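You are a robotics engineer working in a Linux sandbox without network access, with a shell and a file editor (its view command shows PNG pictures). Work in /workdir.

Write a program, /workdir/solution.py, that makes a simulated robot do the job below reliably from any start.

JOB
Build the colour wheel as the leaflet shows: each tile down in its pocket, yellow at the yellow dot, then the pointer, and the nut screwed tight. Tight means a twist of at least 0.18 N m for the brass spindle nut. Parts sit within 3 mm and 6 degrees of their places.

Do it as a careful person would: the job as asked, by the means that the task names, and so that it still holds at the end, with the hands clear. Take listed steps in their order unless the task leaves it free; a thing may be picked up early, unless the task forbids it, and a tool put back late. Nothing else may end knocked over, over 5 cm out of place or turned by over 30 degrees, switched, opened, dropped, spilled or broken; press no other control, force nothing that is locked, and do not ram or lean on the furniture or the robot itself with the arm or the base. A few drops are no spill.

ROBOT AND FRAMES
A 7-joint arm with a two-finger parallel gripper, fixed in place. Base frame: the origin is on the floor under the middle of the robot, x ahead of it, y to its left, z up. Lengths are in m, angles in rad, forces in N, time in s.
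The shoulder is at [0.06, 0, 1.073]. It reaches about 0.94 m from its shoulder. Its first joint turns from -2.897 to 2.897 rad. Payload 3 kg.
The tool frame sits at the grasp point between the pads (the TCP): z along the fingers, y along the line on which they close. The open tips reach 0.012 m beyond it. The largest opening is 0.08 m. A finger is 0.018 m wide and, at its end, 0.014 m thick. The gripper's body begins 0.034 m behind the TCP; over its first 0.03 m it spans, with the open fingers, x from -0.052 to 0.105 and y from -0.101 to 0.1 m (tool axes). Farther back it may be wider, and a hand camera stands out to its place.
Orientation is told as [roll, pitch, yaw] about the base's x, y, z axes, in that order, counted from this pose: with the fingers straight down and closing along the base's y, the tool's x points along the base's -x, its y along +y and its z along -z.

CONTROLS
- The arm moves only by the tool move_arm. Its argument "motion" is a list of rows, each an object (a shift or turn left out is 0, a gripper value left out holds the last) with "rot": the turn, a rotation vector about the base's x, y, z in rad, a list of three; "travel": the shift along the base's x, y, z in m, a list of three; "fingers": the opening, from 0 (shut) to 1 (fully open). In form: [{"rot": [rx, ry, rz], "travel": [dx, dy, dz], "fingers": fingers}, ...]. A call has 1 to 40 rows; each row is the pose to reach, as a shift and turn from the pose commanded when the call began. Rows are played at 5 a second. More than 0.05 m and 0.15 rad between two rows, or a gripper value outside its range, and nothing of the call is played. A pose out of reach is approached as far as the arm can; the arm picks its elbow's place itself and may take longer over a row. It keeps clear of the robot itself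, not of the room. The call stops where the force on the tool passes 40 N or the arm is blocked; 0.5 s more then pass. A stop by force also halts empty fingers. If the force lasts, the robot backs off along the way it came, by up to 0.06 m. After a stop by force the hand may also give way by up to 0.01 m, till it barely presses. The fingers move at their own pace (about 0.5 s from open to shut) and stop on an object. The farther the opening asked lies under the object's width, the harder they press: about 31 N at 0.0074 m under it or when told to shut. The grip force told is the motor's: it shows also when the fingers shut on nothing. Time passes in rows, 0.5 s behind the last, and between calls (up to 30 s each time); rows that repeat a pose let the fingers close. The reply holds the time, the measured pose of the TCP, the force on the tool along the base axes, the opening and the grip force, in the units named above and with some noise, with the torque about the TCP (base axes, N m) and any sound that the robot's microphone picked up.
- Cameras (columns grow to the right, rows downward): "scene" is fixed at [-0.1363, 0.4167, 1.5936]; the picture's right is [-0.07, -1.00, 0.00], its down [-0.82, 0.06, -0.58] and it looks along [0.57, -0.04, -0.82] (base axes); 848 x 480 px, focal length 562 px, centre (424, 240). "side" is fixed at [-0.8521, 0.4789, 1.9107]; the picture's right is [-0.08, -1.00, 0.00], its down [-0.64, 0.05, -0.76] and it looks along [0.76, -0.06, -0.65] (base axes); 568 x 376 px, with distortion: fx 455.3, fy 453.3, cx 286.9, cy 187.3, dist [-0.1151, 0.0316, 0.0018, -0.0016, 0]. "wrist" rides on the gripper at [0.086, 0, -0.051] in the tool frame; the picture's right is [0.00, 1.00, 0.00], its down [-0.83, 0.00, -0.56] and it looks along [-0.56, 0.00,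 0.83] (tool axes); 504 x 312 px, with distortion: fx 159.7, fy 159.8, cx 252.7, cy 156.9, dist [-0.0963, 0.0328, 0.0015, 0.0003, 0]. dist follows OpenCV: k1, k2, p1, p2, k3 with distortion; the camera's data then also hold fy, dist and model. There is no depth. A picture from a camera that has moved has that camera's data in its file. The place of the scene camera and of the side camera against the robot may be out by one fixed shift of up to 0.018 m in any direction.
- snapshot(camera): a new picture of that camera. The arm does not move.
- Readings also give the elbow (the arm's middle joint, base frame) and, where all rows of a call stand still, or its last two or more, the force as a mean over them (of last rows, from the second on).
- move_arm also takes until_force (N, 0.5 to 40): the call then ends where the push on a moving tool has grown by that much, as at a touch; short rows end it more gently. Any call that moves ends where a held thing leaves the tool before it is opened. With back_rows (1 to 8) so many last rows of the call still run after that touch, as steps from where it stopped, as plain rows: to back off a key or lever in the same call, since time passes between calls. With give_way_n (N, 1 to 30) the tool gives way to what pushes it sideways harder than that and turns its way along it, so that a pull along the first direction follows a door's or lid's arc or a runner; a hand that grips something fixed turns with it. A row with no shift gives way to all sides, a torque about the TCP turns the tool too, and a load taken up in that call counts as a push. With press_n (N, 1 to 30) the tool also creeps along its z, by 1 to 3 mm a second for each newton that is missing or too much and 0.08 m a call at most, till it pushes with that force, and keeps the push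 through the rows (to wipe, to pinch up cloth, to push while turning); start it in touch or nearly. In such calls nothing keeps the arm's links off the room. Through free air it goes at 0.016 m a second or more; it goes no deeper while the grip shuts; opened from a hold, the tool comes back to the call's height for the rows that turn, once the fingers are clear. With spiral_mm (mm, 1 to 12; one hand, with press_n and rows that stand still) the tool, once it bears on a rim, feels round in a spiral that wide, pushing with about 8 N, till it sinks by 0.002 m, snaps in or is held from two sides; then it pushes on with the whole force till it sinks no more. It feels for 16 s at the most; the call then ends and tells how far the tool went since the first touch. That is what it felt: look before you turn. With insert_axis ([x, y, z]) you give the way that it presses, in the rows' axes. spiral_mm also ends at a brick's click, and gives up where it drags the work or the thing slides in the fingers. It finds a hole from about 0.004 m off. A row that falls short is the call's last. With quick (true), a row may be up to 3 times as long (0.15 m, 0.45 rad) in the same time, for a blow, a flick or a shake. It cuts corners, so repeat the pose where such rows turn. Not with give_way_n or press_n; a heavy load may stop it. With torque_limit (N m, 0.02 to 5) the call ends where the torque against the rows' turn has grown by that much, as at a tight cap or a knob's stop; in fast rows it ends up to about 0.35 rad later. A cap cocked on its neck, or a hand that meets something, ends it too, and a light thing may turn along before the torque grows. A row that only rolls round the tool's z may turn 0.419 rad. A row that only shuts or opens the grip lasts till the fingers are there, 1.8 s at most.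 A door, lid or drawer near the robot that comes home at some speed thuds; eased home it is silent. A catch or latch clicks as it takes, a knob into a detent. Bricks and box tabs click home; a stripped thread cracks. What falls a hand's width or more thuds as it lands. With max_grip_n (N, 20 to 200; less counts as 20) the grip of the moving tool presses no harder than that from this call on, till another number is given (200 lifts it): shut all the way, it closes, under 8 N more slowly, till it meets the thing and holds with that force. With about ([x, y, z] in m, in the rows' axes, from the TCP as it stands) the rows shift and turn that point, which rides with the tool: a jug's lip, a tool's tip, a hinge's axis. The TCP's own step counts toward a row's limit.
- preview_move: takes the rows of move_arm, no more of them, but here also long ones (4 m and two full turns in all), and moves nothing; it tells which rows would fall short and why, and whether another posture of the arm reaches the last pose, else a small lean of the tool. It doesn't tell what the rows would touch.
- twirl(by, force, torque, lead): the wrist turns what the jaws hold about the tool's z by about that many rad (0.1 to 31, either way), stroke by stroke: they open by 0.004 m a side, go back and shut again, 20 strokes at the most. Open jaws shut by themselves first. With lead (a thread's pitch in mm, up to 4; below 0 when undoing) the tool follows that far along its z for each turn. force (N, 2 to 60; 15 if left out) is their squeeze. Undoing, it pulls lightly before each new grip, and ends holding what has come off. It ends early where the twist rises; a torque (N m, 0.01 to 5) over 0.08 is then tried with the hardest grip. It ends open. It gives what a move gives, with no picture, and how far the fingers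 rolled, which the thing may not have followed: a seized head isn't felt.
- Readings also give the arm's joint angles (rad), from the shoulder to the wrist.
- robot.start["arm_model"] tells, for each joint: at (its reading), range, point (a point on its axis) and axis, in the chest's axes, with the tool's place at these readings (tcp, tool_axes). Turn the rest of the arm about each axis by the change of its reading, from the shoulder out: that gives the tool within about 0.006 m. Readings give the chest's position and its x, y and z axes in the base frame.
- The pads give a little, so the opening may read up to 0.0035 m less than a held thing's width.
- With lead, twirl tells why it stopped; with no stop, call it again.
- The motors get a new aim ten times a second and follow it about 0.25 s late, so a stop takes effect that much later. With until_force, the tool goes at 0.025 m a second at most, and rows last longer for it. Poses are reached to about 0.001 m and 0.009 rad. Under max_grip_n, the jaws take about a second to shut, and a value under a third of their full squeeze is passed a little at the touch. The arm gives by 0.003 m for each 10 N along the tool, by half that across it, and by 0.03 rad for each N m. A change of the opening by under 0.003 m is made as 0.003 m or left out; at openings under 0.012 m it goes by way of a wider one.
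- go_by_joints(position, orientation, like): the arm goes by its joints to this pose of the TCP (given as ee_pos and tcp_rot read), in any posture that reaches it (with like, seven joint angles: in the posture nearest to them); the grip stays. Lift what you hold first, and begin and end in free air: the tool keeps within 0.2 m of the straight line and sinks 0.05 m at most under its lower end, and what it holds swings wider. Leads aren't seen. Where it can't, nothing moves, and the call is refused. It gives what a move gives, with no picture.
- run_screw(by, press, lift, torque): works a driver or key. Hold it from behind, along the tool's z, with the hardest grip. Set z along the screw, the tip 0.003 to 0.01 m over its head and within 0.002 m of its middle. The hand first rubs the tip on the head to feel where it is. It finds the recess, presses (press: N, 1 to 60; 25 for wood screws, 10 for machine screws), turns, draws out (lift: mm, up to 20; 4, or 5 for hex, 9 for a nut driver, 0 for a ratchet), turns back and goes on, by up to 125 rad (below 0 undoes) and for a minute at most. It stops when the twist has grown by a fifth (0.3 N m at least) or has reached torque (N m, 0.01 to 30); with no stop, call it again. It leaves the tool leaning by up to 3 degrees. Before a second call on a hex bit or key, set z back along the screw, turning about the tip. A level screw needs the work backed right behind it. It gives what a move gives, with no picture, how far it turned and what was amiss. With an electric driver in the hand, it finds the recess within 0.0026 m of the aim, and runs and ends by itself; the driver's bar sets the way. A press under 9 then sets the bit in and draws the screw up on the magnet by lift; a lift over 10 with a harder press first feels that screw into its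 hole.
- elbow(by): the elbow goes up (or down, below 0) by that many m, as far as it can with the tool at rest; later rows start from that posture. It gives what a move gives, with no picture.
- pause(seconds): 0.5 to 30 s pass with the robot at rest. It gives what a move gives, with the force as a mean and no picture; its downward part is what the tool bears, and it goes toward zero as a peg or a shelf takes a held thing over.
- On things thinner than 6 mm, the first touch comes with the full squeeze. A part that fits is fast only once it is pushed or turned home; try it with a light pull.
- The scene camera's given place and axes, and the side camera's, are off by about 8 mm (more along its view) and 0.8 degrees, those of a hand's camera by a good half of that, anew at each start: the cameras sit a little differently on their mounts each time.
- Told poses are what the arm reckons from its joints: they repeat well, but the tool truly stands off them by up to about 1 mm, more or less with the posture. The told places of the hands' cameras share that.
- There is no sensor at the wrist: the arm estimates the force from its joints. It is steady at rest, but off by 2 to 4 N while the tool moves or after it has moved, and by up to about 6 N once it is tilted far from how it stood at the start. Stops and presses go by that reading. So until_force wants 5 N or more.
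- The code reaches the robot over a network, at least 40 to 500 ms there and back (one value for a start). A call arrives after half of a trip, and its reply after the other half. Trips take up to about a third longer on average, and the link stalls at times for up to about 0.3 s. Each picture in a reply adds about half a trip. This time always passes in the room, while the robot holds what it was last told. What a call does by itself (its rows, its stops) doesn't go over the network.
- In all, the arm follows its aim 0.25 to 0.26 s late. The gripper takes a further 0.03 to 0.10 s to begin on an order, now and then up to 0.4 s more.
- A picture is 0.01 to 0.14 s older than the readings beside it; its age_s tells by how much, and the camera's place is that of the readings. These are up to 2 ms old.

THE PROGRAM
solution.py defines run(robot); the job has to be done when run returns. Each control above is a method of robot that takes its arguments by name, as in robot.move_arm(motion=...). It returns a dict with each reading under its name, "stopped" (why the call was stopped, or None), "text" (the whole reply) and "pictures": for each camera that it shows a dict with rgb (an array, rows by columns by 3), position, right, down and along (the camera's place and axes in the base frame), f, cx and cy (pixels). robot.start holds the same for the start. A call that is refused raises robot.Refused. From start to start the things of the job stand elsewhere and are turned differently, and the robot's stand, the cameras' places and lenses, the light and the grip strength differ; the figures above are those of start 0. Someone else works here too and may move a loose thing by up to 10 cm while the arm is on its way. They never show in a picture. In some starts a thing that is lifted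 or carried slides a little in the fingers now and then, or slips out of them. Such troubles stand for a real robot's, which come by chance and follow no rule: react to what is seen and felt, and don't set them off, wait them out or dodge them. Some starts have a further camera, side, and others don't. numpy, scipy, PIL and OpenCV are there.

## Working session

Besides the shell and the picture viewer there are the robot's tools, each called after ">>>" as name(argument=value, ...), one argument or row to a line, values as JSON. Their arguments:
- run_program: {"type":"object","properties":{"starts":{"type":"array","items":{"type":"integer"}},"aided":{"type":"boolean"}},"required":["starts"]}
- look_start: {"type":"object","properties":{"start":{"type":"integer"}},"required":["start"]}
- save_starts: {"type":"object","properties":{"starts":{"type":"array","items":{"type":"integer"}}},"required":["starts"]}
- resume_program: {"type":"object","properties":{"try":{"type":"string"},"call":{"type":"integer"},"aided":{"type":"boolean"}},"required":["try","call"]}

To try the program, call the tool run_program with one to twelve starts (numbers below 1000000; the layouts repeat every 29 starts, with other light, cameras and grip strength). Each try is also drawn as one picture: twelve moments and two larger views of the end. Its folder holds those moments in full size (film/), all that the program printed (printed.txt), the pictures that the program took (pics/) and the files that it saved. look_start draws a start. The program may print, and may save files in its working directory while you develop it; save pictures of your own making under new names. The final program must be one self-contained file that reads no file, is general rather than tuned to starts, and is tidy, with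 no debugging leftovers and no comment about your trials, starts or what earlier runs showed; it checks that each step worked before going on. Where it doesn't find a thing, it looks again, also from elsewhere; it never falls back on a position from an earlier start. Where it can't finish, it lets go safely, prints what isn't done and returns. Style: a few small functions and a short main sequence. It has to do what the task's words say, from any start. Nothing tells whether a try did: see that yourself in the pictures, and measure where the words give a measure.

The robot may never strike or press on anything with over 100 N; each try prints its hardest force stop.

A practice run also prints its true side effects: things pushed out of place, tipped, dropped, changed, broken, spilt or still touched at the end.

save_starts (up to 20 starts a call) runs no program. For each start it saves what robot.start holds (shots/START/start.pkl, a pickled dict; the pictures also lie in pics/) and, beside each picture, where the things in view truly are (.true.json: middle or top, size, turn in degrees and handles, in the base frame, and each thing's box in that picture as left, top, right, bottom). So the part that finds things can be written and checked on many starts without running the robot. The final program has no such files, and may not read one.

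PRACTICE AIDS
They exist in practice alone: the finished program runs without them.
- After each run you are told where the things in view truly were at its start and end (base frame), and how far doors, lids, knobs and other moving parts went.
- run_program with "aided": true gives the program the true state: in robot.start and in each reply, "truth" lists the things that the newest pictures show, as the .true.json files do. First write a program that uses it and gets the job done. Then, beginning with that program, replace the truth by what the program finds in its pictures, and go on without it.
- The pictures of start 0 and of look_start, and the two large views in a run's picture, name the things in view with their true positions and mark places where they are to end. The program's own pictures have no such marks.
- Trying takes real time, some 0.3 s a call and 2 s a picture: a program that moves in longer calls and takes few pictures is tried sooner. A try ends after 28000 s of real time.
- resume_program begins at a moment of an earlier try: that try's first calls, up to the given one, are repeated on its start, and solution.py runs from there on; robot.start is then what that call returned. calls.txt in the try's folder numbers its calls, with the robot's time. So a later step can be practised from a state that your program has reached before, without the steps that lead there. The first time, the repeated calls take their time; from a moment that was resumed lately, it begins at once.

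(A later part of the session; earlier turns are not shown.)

View /workdir/v/a.png

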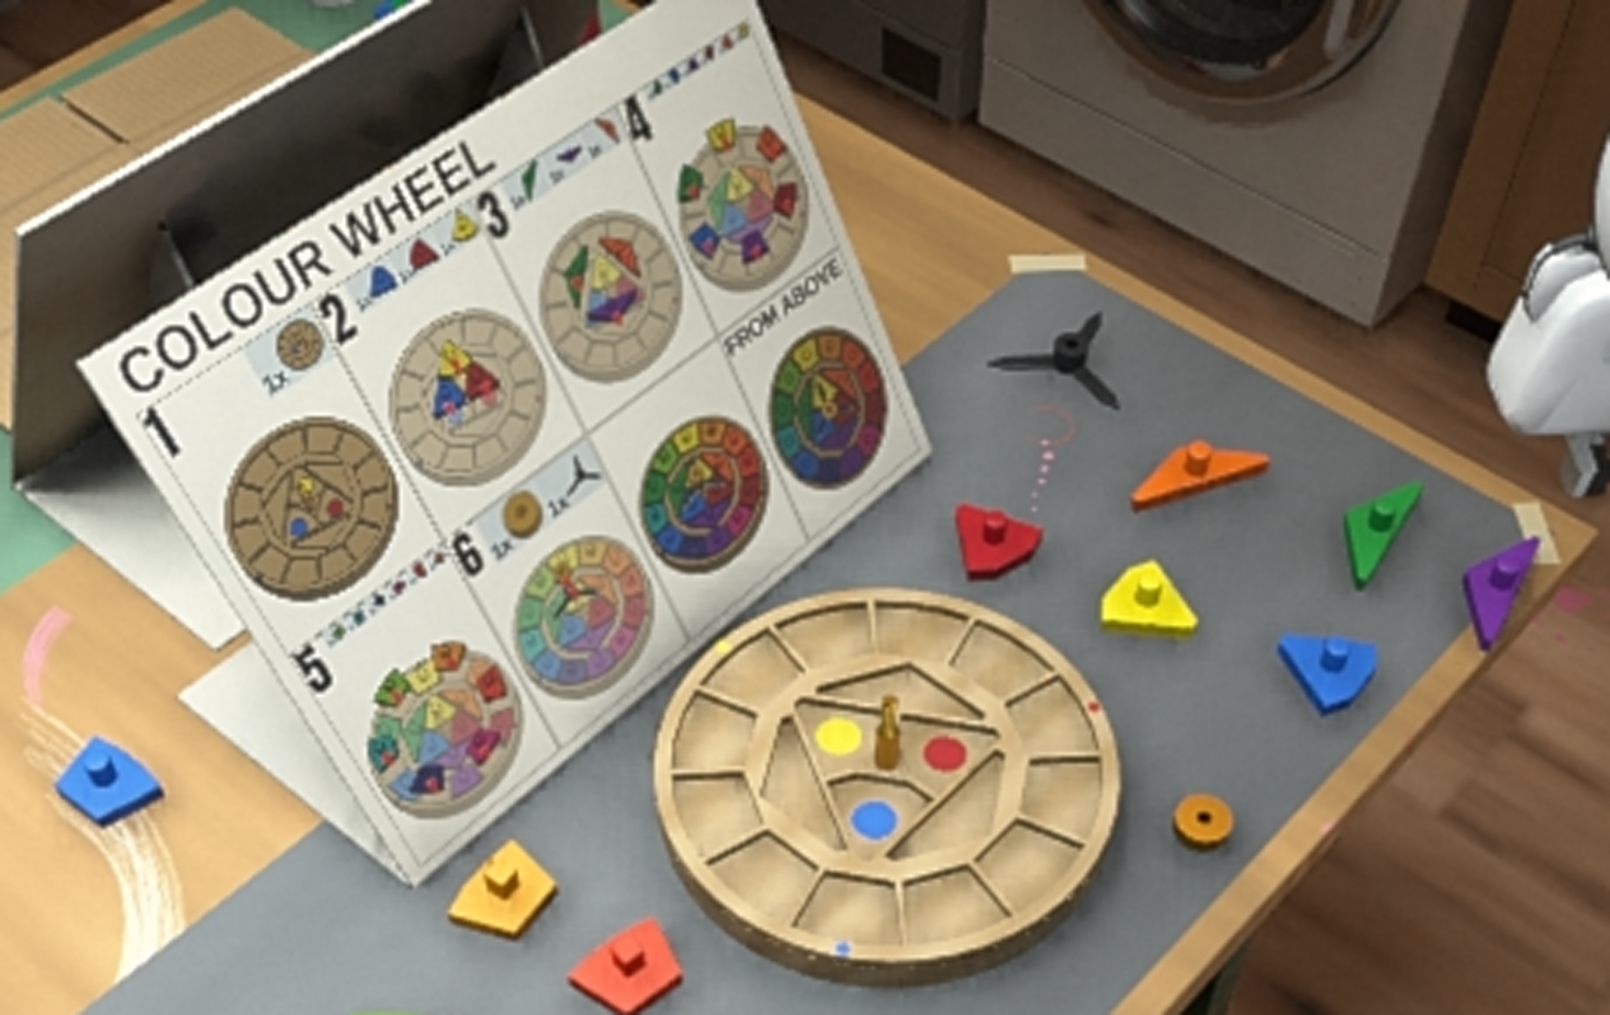

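View /workdir/v/sheet0.png

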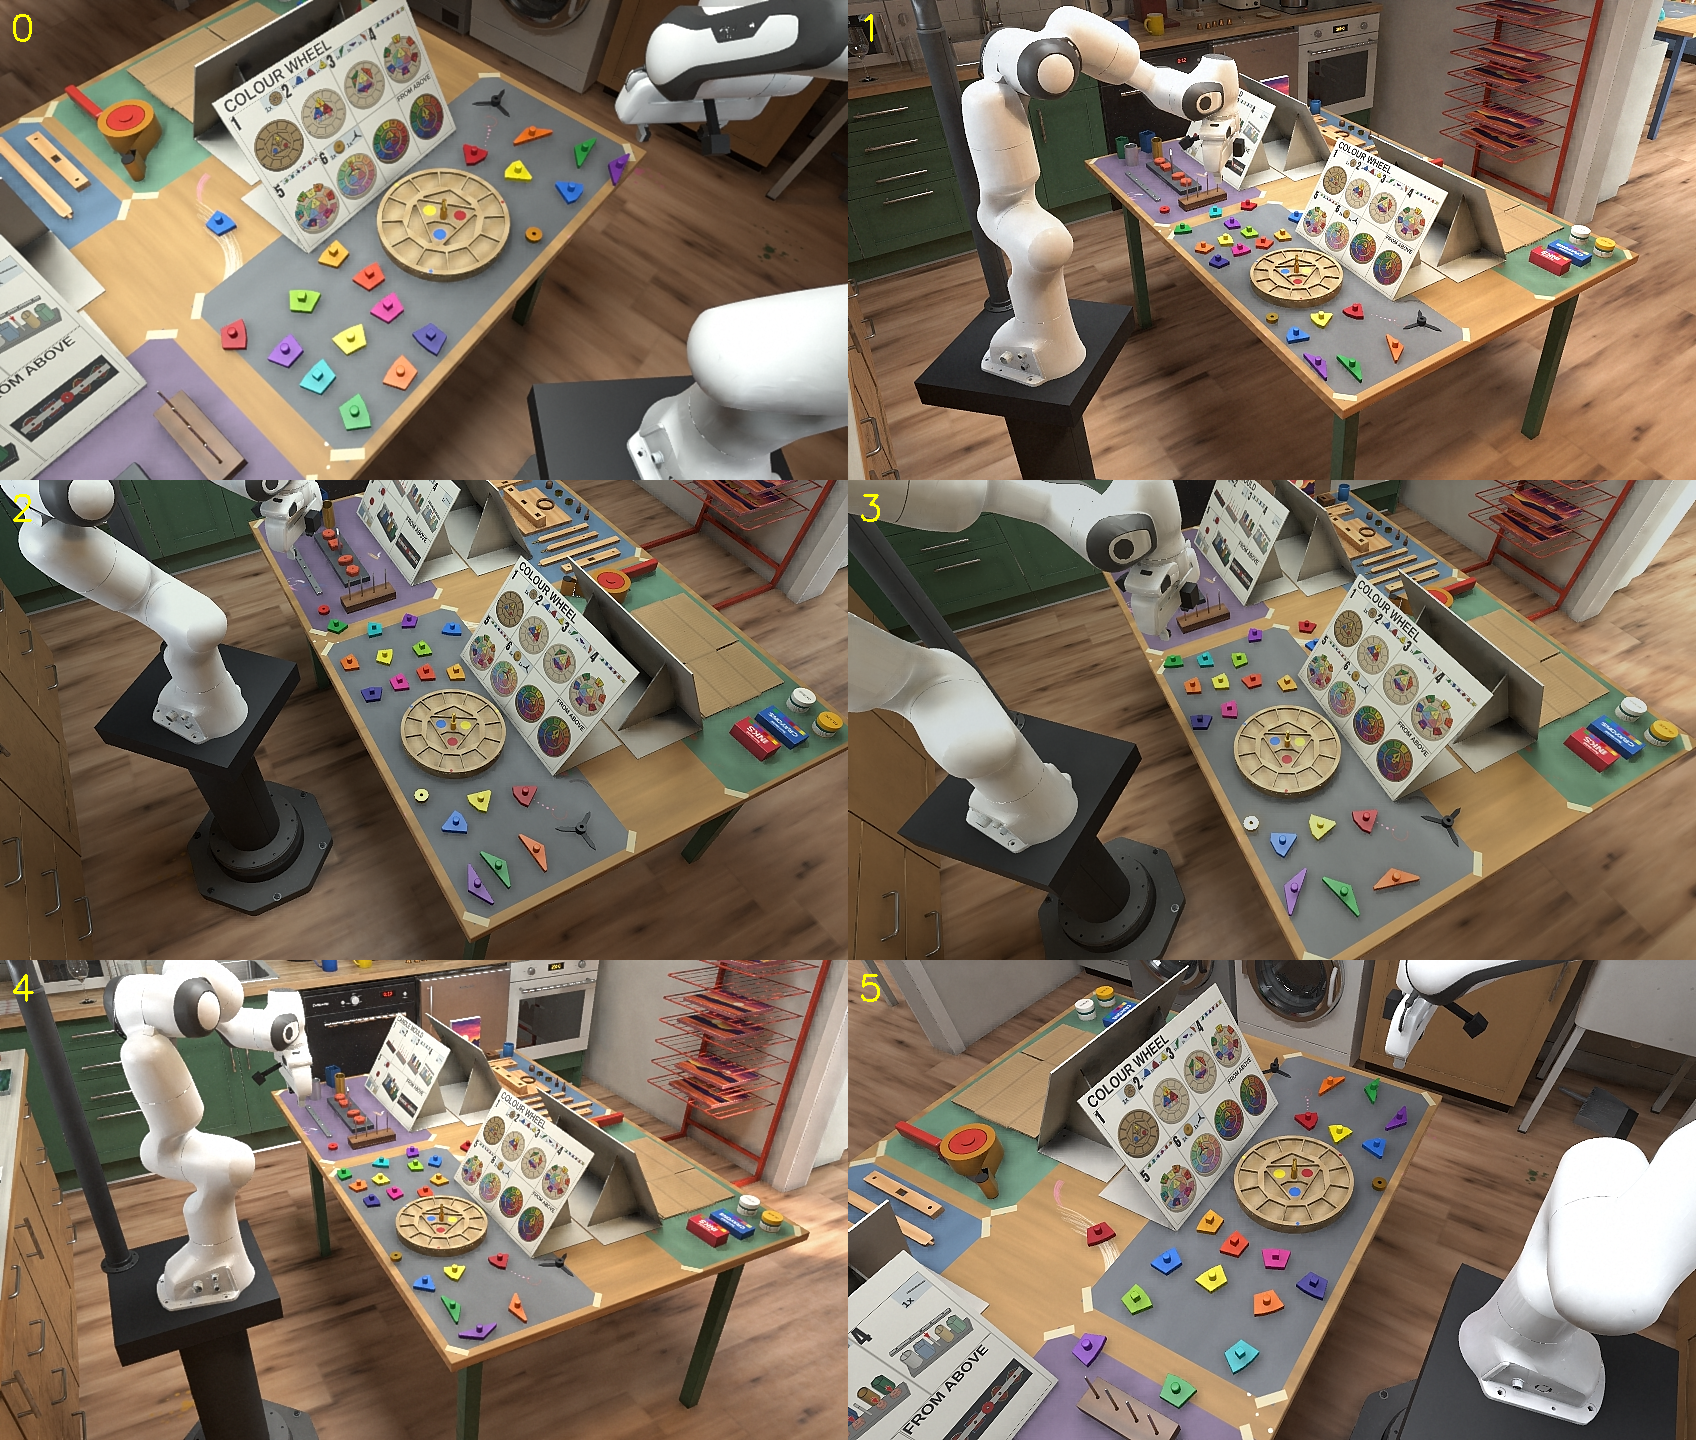

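View /workdir/v/sheet1.png

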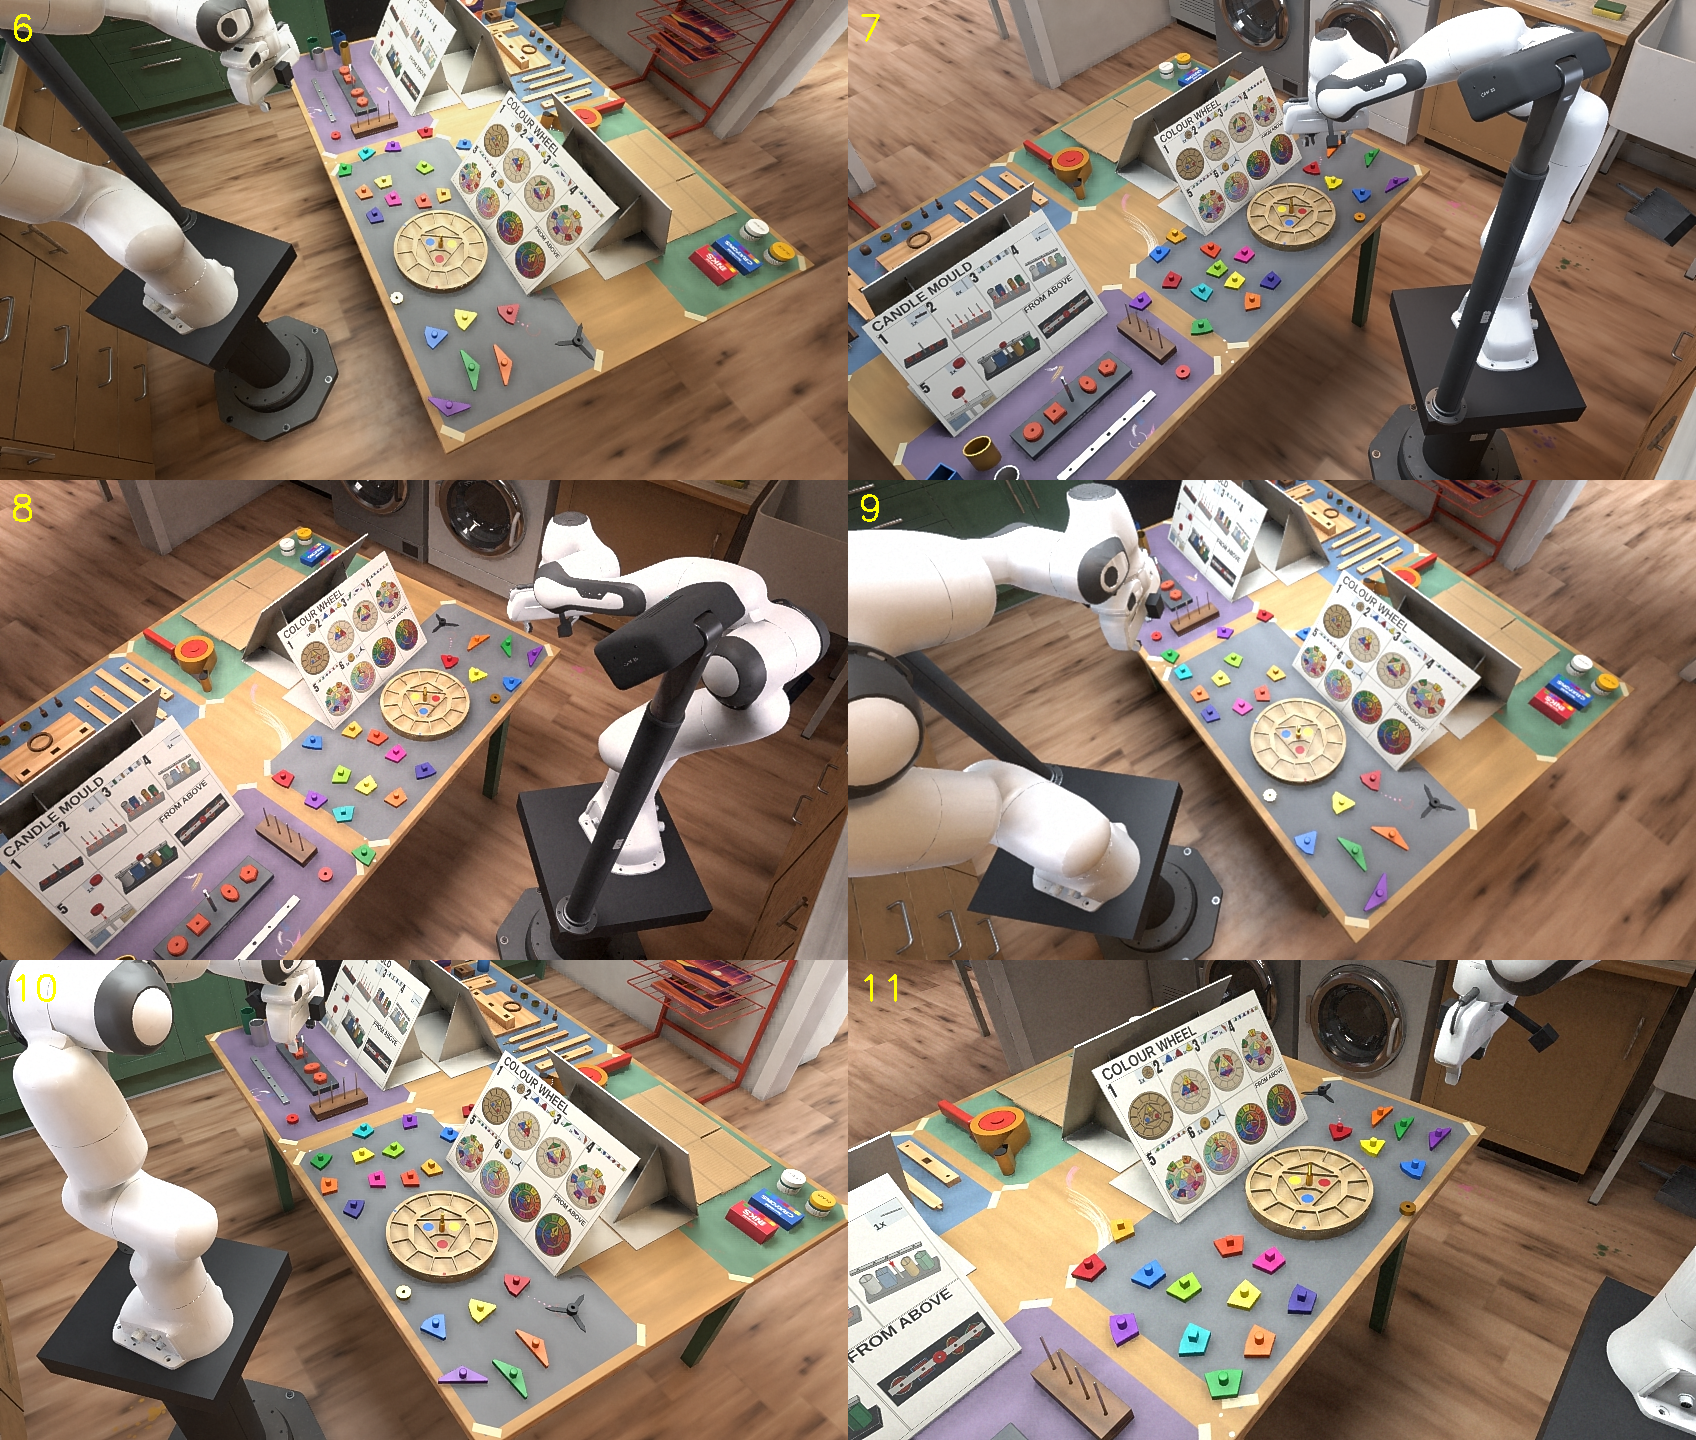

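View /workdir/v/sheet2.png

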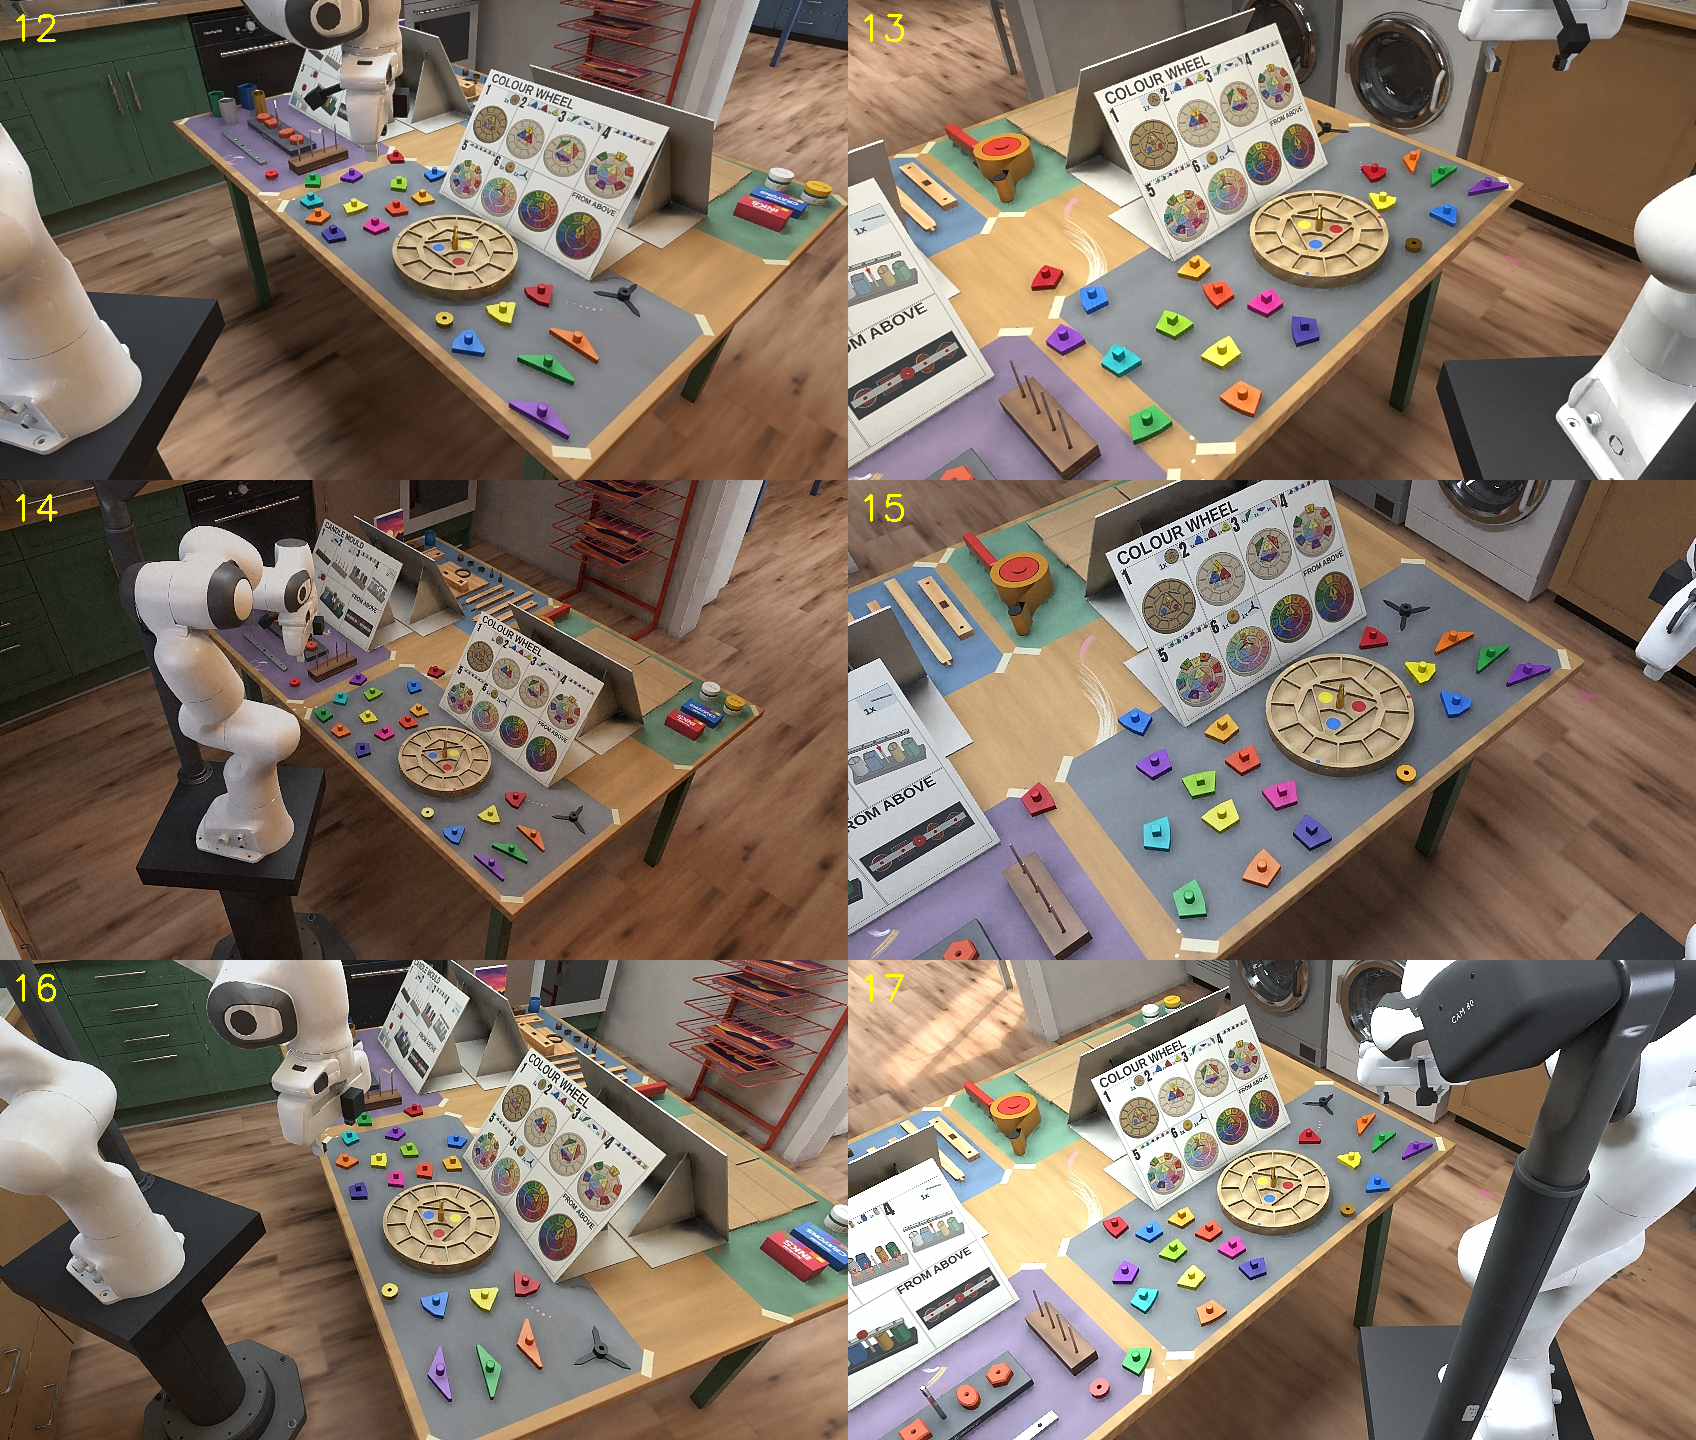

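View /workdir/v/sheet3.png

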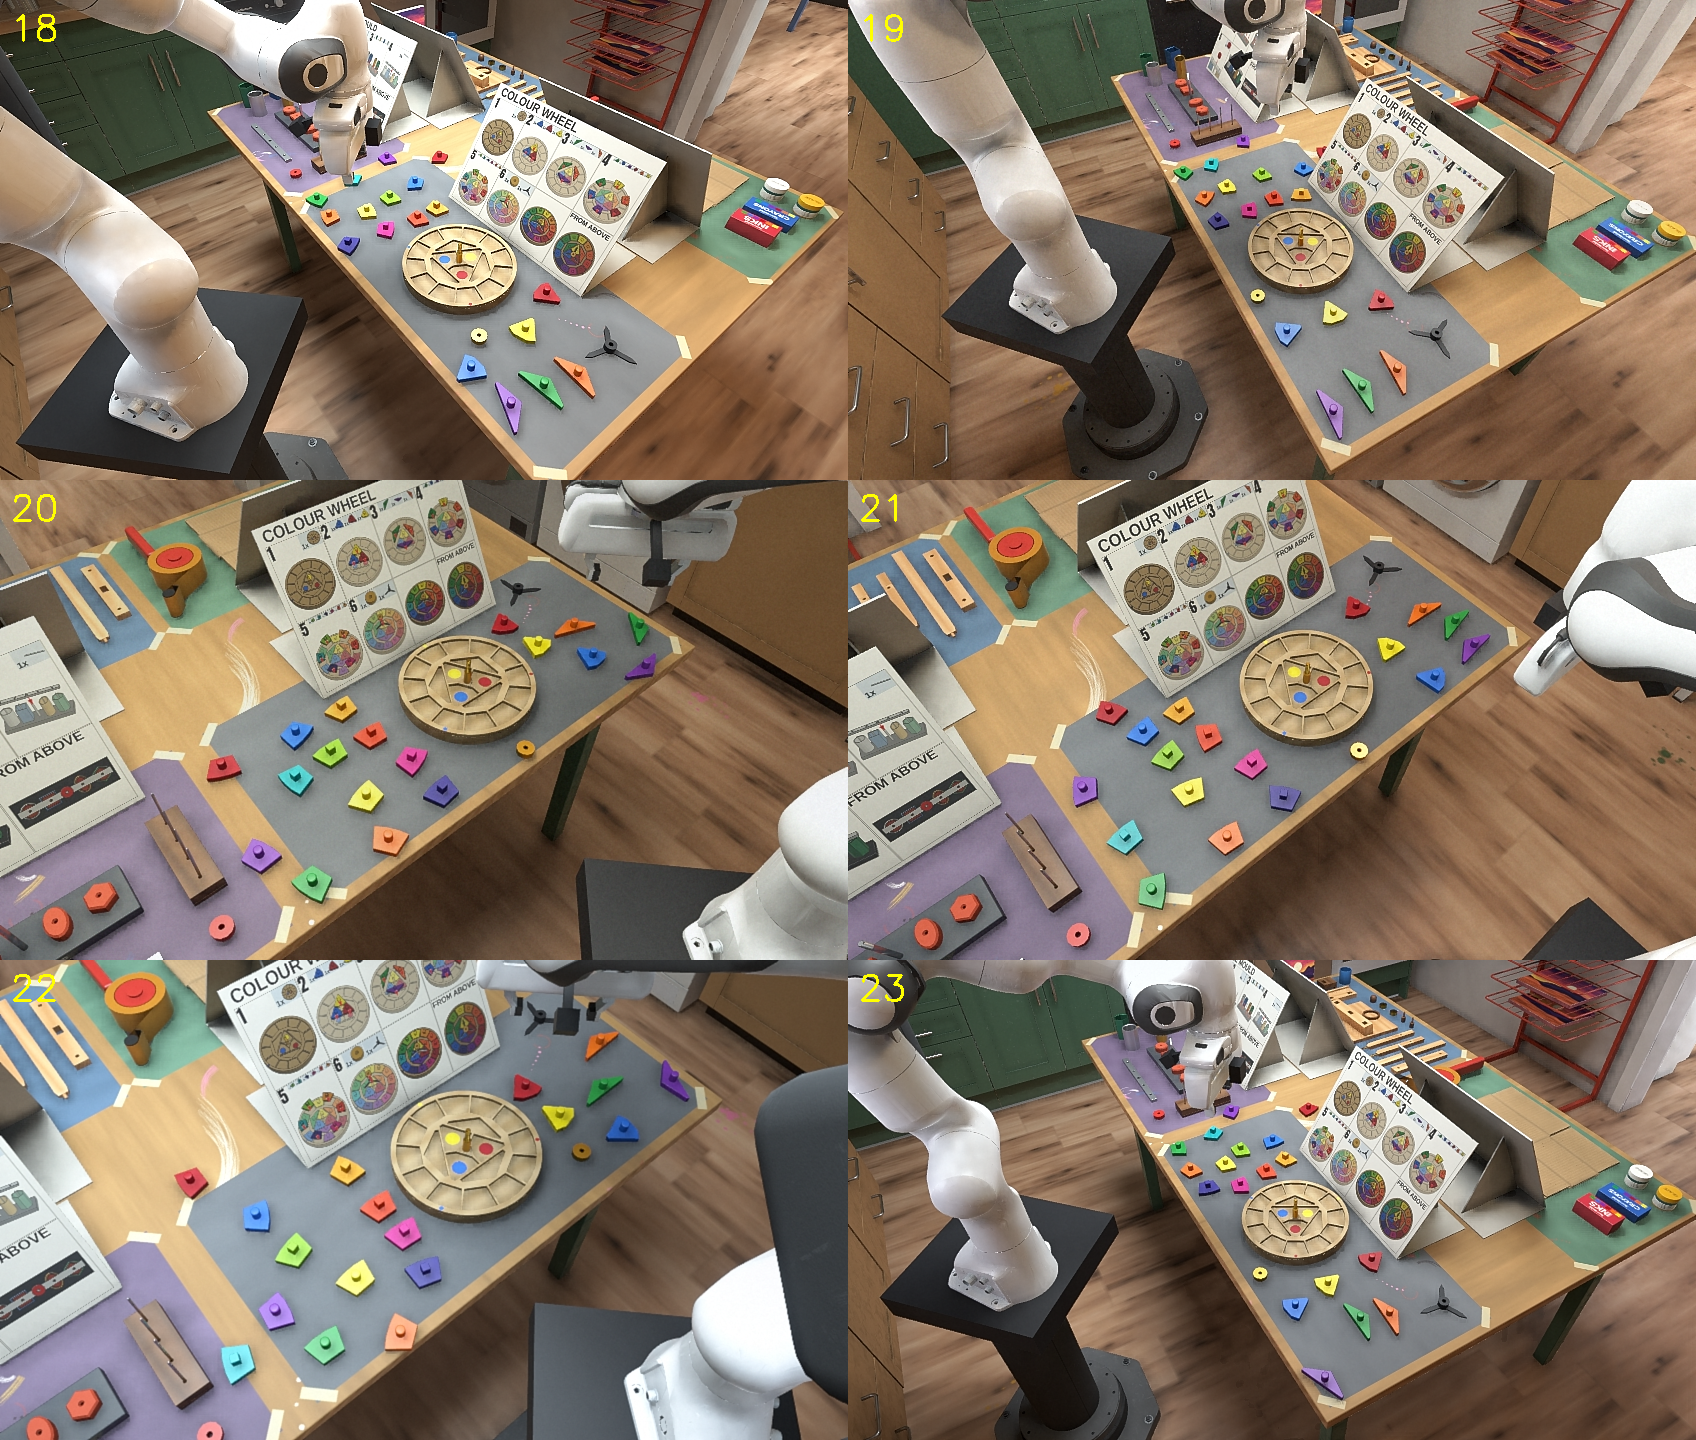

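View /workdir/v/sheet4.png

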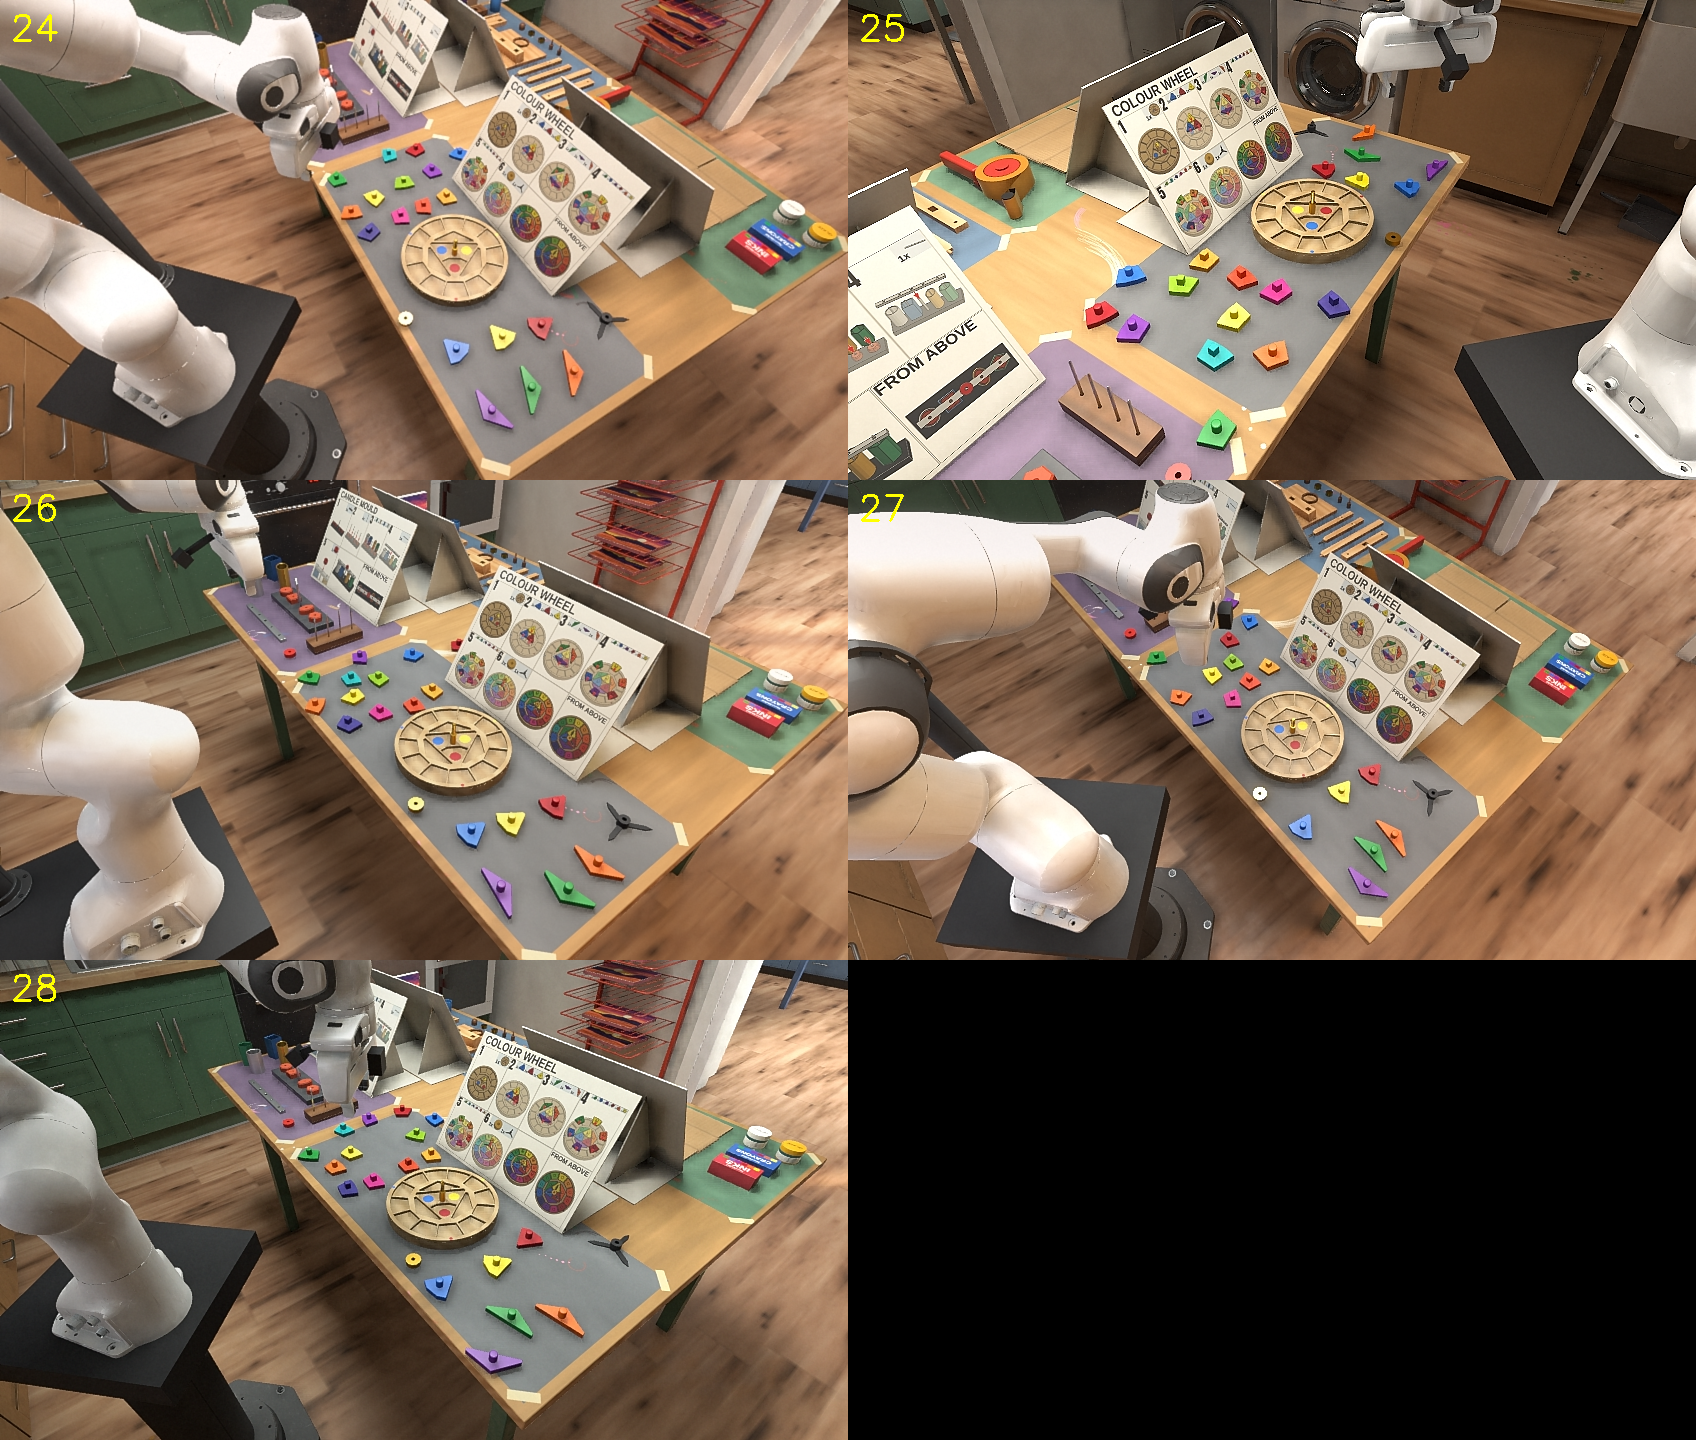

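```bash
cd /workdir; python3 -c "
import json,collections
c=collections.Counter()
ex={}
for i in range(29):
    d={}
    for cam in ['scene','wrist','side']:
        t=json.load(open(f'shots/{i}/pics/000_{cam}.true.json'))
        for th in t['things']:
            c[th['name']]+=1; ex[th['name']]=th; d[th['name']]=th
        if set(t)!={'time_s','things'}: print(t.keys())
    print(i,len(d),set(tuple(v['foot_top_z']) for v in d.values()))
for k in c: print(c[k],ex[k])
"

```

```text
0 16 {(0.74, 0.768)}
1 16 {(0.74, 0.768)}
2 16 {(0.74, 0.768)}
3 16 {(0.74, 0.768)}
4 16 {(0.74, 0.768)}
5 16 {(0.74, 0.768)}
6 16 {(0.74, 0.768)}
7 16 {(0.74, 0.768)}
8 16 {(0.74, 0.768)}
9 16 {(0.74, 0.768)}
10 16 {(0.74, 0.768)}
11 16 {(0.74, 0.768)}
12 16 {(0.74, 0.768)}
13 16 {(0.74, 0.768)}
14 16 {(0.74, 0.768)}
15 16 {(0.74, 0.768)}
16 16 {(0.74, 0.768)}
17 16 {(0.74, 0.768)}
18 16 {(0.74, 0.768)}
19 16 {(0.74, 0.768)}
20 16 {(0.74, 0.768)}
21 16 {(0.74, 0.768)}
22 16 {(0.74, 0.768)}
23 16 {(0.74, 0.768)}
24 16 {(0.74, 0.768)}
25 16 {(0.74, 0.768)}
26 16 {(0.74, 0.768)}
27 16 {(0.74, 0.768)}
28 16 {(0.74, 0.768)}
87 {'name': 'yellow ring tile', 'centre': [0.291, 0.508, 0.754], 'size': [0.054, 0.038, 0.028], 'yaw': -34.0, 'tilt': 0, 'foot_top_z': [0.74, 0.768], 'box': [242, 264, 268, 289]}
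87 {'name': 'amber ring tile', 'centre': [0.493, 0.524, 0.754], 'size': [0.054, 0.038, 0.028], 'yaw': -58.0, 'tilt': 0, 'foot_top_z': [0.74, 0.768], 'box': [228, 200, 252, 219]}
87 {'name': 'orange ring tile', 'centre': [0.268, 0.445, 0.754], 'size': [0.054, 0.038, 0.028], 'yaw': -41.0, 'tilt': 0, 'foot_top_z': [0.74, 0.768], 'box': [274, 268, 302, 294]}
87 {'name': 'vermilion ring tile', 'centre': [0.444, 0.475, 0.754], 'size': [0.054, 0.038, 0.028], 'yaw': -50.0, 'tilt': 0, 'foot_top_z': [0.74, 0.768], 'box': [250, 212, 276, 233]}
87 {'name': 'red ring tile', 'centre': [0.382, 0.731, 0.754], 'size': [0.054, 0.038, 0.028], 'yaw': 8.0, 'tilt': 0, 'foot_top_z': [0.74, 0.768], 'box': [139, 246, 158, 267]}
87 {'name': 'magenta ring tile', 'centre': [0.374, 0.403, 0.754], 'size': [0.054, 0.038, 0.028], 'yaw': -51.0, 'tilt': 0, 'foot_top_z': [0.74, 0.768], 'box': [286, 230, 312, 252]}
87 {'name': 'violet ring tile', 'centre': [0.298, 0.678, 0.754], 'size': [0.054, 0.038, 0.028], 'yaw': 118.0, 'tilt': 0, 'foot_top_z': [0.74, 0.768], 'box': [158, 271, 187, 297]}
87 {'name': 'indigo ring tile', 'centre': [0.322, 0.368, 0.754], 'size': [0.054, 0.038, 0.028], 'yaw': -56.0, 'tilt': 0, 'foot_top_z': [0.74, 0.768], 'box': [306, 245, 333, 269]}
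87 {'name': 'blue ring tile', 'centre': [0.481, 0.699, 0.754], 'size': [0.054, 0.038, 0.028], 'yaw': 128.0, 'tilt': 0, 'foot_top_z': [0.74, 0.768], 'box': [155, 212, 180, 232]}
87 {'name': 'teal ring tile', 'centre': [0.241, 0.614, 0.754], 'size': [0.054, 0.038, 0.028], 'yaw': -29.0, 'tilt': 0, 'foot_top_z': [0.74, 0.768], 'box': [188, 289, 216, 316]}
87 {'name': 'green ring tile', 'centre': [0.189, 0.49, 0.754], 'size': [0.054, 0.038, 0.028], 'yaw': 179.0, 'tilt': 0, 'foot_top_z': [0.74, 0.768], 'box': [260, 305, 282, 333]}
87 {'name': 'lime ring tile', 'centre': [0.443, 0.613, 0.754], 'size': [0.054, 0.038, 0.028], 'yaw': 164.0, 'tilt': 0, 'foot_top_z': [0.74, 0.768], 'box': [193, 220, 214, 240]}
87 {'name': 'yellow kite tile', 'centre': [0.67, 0.183, 0.754], 'size': [0.056, 0.052, 0.028], 'yaw': -63.0, 'tilt': 0, 'foot_top_z': [0.74, 0.768], 'box': [352, 148, 370, 163]}
87 {'name': 'orange triangle tile', 'centre': [0.781, 0.082, 0.754], 'size': [0.09, 0.031, 0.028], 'yaw': -33.0, 'tilt': 0, 'foot_top_z': [0.74, 0.768], 'box': [375, 124, 389, 142]}
87 {'name': 'red kite tile', 'centre': [0.724, 0.256, 0.754], 'size': [0.056, 0.052, 0.028], 'yaw': 138.0, 'tilt': 0, 'foot_top_z': [0.74, 0.768], 'box': [319, 139, 338, 152]}
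87 {'name': 'violet triangle tile', 'centre': [0.665, -0.024, 0.754], 'size': [0.09, 0.031, 0.028], 'yaw': 173.0, 'tilt': 0, 'foot_top_z': [0.74, 0.768], 'box': [419, 140, 434, 161]}
```

```bash
cd /workdir; cat > solution.py <<'EOF'
import numpy as np, pickle, time
from scipy.spatial.transform import Rotation as Rot
R0=np.diag([-1.,1,-1])
def pose(r): return np.array(r['ee_pos']), Rot.from_euler('xyz',r['tcp_rot']).as_matrix()@R0
def run(robot):
    st={'r':robot.start}; log=[]
    def go(p,yaw,pitch=0,f=None):
        R=(Rot.from_euler('z',yaw)*Rot.from_euler('y',pitch)).as_matrix()@R0
        p0,Rc=pose(st['r']); d=np.array(p)-p0; w=Rot.from_matrix(R@Rc.T).as_rotvec()
        n=int(max(np.linalg.norm(d)/0.04,np.linalg.norm(w)/0.14))+1
        rows=[dict(travel=(d*(i+1)/n).tolist(),rot=(w*(i+1)/n).tolist()) for i in range(n)]
        if f is not None:
            for r in rows: r['fingers']=f
        t=time.time()
        st['r']=robot.move_arm(motion=rows)
        print(time.time()-t,list(st['r']['pictures']),np.round(np.array(st['r']['ee_pos'])-p,4),st['r']['text'])
    def snap():
        r=robot.snapshot(camera='wrist'); log.append(r); print({k:v for k,v in r.items() if k not in('pictures','text')})
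    c=np.array([0.4877,0.339]); a=0.75; u=np.array([np.cos(a),np.sin(a)]); v=np.array([-u[1],u[0]])
    go([*(c-0.05*u),1.0],a); snap()
    go([*(c-0.04*u),0.93],a,0.3); snap()
    go([*(c-0.03*u),0.86],a,0.0); snap()
    go([*(c-0.03*u),0.86],a,0.45); snap()
    go([*(c-0.03*u),0.86],a+1.2,0.0); snap()
    go([*(c-0.03*u),0.86],a-1.2,0.0); snap()
    go([*(c-0.0*u),0.83],a,0.0); snap()
    go([*(c+0.07*u+0.08*v),0.88],a,0.0); snap()
    go([*(c+0.07*u-0.08*v),0.88],a,0.0); snap()
    go([*(c+0.07*u-0.08*v),0.95],a,0.0); snap()
    go([0.304,0.437,0.95],a); snap()
    go([0.304,0.437,0.82],a); snap()
    go([0.304,0.437,0.79],a); snap()
    go([0.304,0.437,0.9],a)
    go([0.62,0.12,0.9],a); snap()
    go([0.62,0.12,0.82],a); snap()
    go([0.76,0.2,0.82],a); snap()
    go([0.6,0.1,0.86],a)
    go([0.46,0.16,0.8],a); snap()
    pickle.dump(log,open('log.pkl','wb'))
EOF
```

```text
(no output)
```

>>> run_program(
  starts=[0],
)

```text
start 0: the program ran to its end; ended at 40 s after 36 calls; force stops 0; side effects: none; picture: runs/003_start0/film.png
truly, at the start (base frame, m): yellow ring tile middle [0.25, 0.498, 0.754], turned -63.0 degrees; amber ring tile middle [0.416, 0.53, 0.754], turned -36.0 degrees; orange ring tile middle [0.188, 0.42, 0.754], turned -37.0 degrees; vermilion ring tile middle [0.367, 0.467, 0.754], turned -53.0 degrees; red ring tile middle [0.268, 0.689, 0.754], turned -167.0 degrees; magenta ring tile middle [0.304, 0.437, 0.754], turned -50.0 degrees; violet ring tile middle [0.235, 0.6, 0.754], turned -39.0 degrees; indigo ring tile middle [0.247, 0.369, 0.754], turned 44.0 degrees; blue ring tile middle [0.499, 0.744, 0.754], turned -132.0 degrees; teal ring tile middle [0.189, 0.547, 0.754], turned -40.0 degrees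; green ring tile middle [0.13, 0.492, 0.754], turned -160.0 degrees; lime ring tile middle [0.327, 0.58, 0.754], turned -98.0 degrees; yellow kite tile middle [0.59, 0.17, 0.754], turned 140.0 degrees; orange triangle tile middle [0.699, 0.131, 0.754], turned -71.0 degrees; red kite tile middle [0.651, 0.259, 0.754], turned -57.0 degrees; violet triangle tile middle [0.598, -0.025, 0.754], turned -33.0 degrees
truly, at the end (base frame, m): yellow ring tile middle [0.25, 0.498, 0.754], turned -63.0 degrees; amber ring tile middle [0.416, 0.53, 0.754], turned -36.0 degrees; orange ring tile middle [0.188, 0.42, 0.754], turned -37.0 degrees; vermilion ring tile middle [0.367, 0.467, 0.754], turned -53.0 degrees; red ring tile middle [0.268, 0.689, 0.754], turned -167.0 degrees; magenta ring tile middle [0.304, 0.437, 0.754], turned -50.0 degrees; violet ring tile middle [0.235, 0.6, 0.754], turned -39.0 degrees; indigo ring tile middle [0.247, 0.369, 0.754], turned 44.0 degrees; blue ring tile middle [0.499, 0.744, 0.754], turned -132.0 degrees; teal ring tile middle [0.189, 0.547, 0.754], turned -40.0 degrees; green ring tile middle [0.13, 0.492, 0.754], turned -160.0 degrees; lime ring tile middle [0.327, 0.58, 0.754], turned -98.0 degrees; yellow kite tile middle [0.59, 0.17, 0.754], turned 140.0 degrees; orange triangle tile middle [0.699, 0.131, 0.754], turned -71.0 degrees; red kite tile middle [0.651, 0.259, 0.754], turned -57.0 degrees; violet triangle tile middle [0.598, -0.025, 0.754], turned -33.0 degrees
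[0.0, 0.0001, 1.0]]
0.6751198768615723 [] [0.0006 0.0003 0.0005] time: 33.2
ee_pos: [0.6206, 0.1203, 0.9005]
tcp_rot: [0.002, 0.0, 0.752]
force: [-0.2, 1.4, -0.1]
torque: [-0.09, 0.05, 0.08]
width: 0.0799
finger_force: 0.1
joint angles: [0.028, 0.318, 0.185, 2.131, -0.086, 0.703, -0.483]
elbow: [0.235, 0.0201, 1.3481]
joints allow a turn about the tool's z of: [3.316, -3.665]
chest position: [-0.0001, -0.0001, 1.0731]
chest axes: [[1.0, 0.0, 0.0], [0.0, 1.0, 0.0], [0.0, 0.0, 1.0]]
{'stopped': None, 'taken': ''}
0.31216001510620117 [] [-0.0006  0.0006  0.0003] time: 34.6
ee_pos: [0.6194, 0.1206, 0.8203]
tcp_rot: [-0.002, -0.002, 0.752]
force: [0.5, 0.6, 0.5]
torque: [0.04, 0.07, 0.17]
width: 0.0799
finger_force: 0.1
joint angles: [0.054, 0.482, 0.152, 2.133, -0.138, 0.536, -0.443]
elbow: [0.2779, 0.0239, 1.3151]
joints allow a turn about the tool's z of: [3.316, -3.84]
chest position: [-0.0, -0.0001, 1.0731]
chest axes: [[1.0, 0.0, 0.0], [0.0, 1.0, 0.0], [0.0, 0.0, 1.0]]
{'stopped': None, 'taken': ''}
0.391063928604126 [] [ 0.0003 -0.0003 -0.0003] time: 36.4
ee_pos: [0.7603, 0.1997, 0.8197]
tcp_rot: [-0.002, 0.003, 0.746]
force: [-1.4, 0.3, 0.7]
torque: [0.02, -0.08, 0.03]
width: 0.0799
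finger_force: 0.0
joint angles: [0.169, 0.878, 0.143, 1.403, -0.147, 0.873, -0.389]
elbow: [0.3491, 0.0609, 1.2118]
joints allow a turn about the tool's z of: [2.793, -3.491]
chest position: [-0.0, -0.0001, 1.0731]
chest axes: [[1.0, 0.0, 0.0], [0.0, 1.0, 0.0], [0.0, 0.0, 1.0]]
{'stopped': None, 'taken': ''}
0.3825411796569824 [] [-0.001  -0.0001  0.0001] time: 38.2
ee_pos: [0.599, 0.0999, 0.8601]
tcp_rot: [-0.003, -0.005, 0.752]
force: [0.2, -0.4, -0.4]
torque: [0.1, 0.16, 0.1]
width: 0.0799
finger_force: 0.0
joint angles: [0.009, 0.339, 0.171, 2.232, -0.105, 0.571, -0.496]
elbow: [0.242, 0.0149, 1.3439]
joints allow a turn about the tool's z of: [3.316, -3.665]
chest position: [-0.0002, -0.0002, 1.0731]
chest axes: [[1.0, 0.0, 0.0002], [0.0, 1.0, 0.0001], [-0.0002, -0.0001, 1.0]]
0.37657809257507324 [] [ 0.001  -0.0006  0.0005] time: 39.8
ee_pos: [0.461, 0.1594, 0.8005]
tcp_rot: [0.0, 0.003, 0.749]
force: [1.5, -0.9, 0.1]
torque: [0.22, 0.2, 0.18]
width: 0.0799
finger_force: 0.1
joint angles: [0.168, 0.272, 0.176, 2.604, -0.176, 0.276, -0.241]
elbow: [0.2181, 0.0409, 1.3561]
joints allow a turn about the tool's z of: [3.316, -4.014]
chest position: [-0.0, -0.0002, 1.0731]
chest axes: [[1.0, 0.0, 0.0], [0.0, 1.0, 0.0001], [0.0, -0.0001, 1.0]]
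{'stopped': None, 'taken': ''}
```

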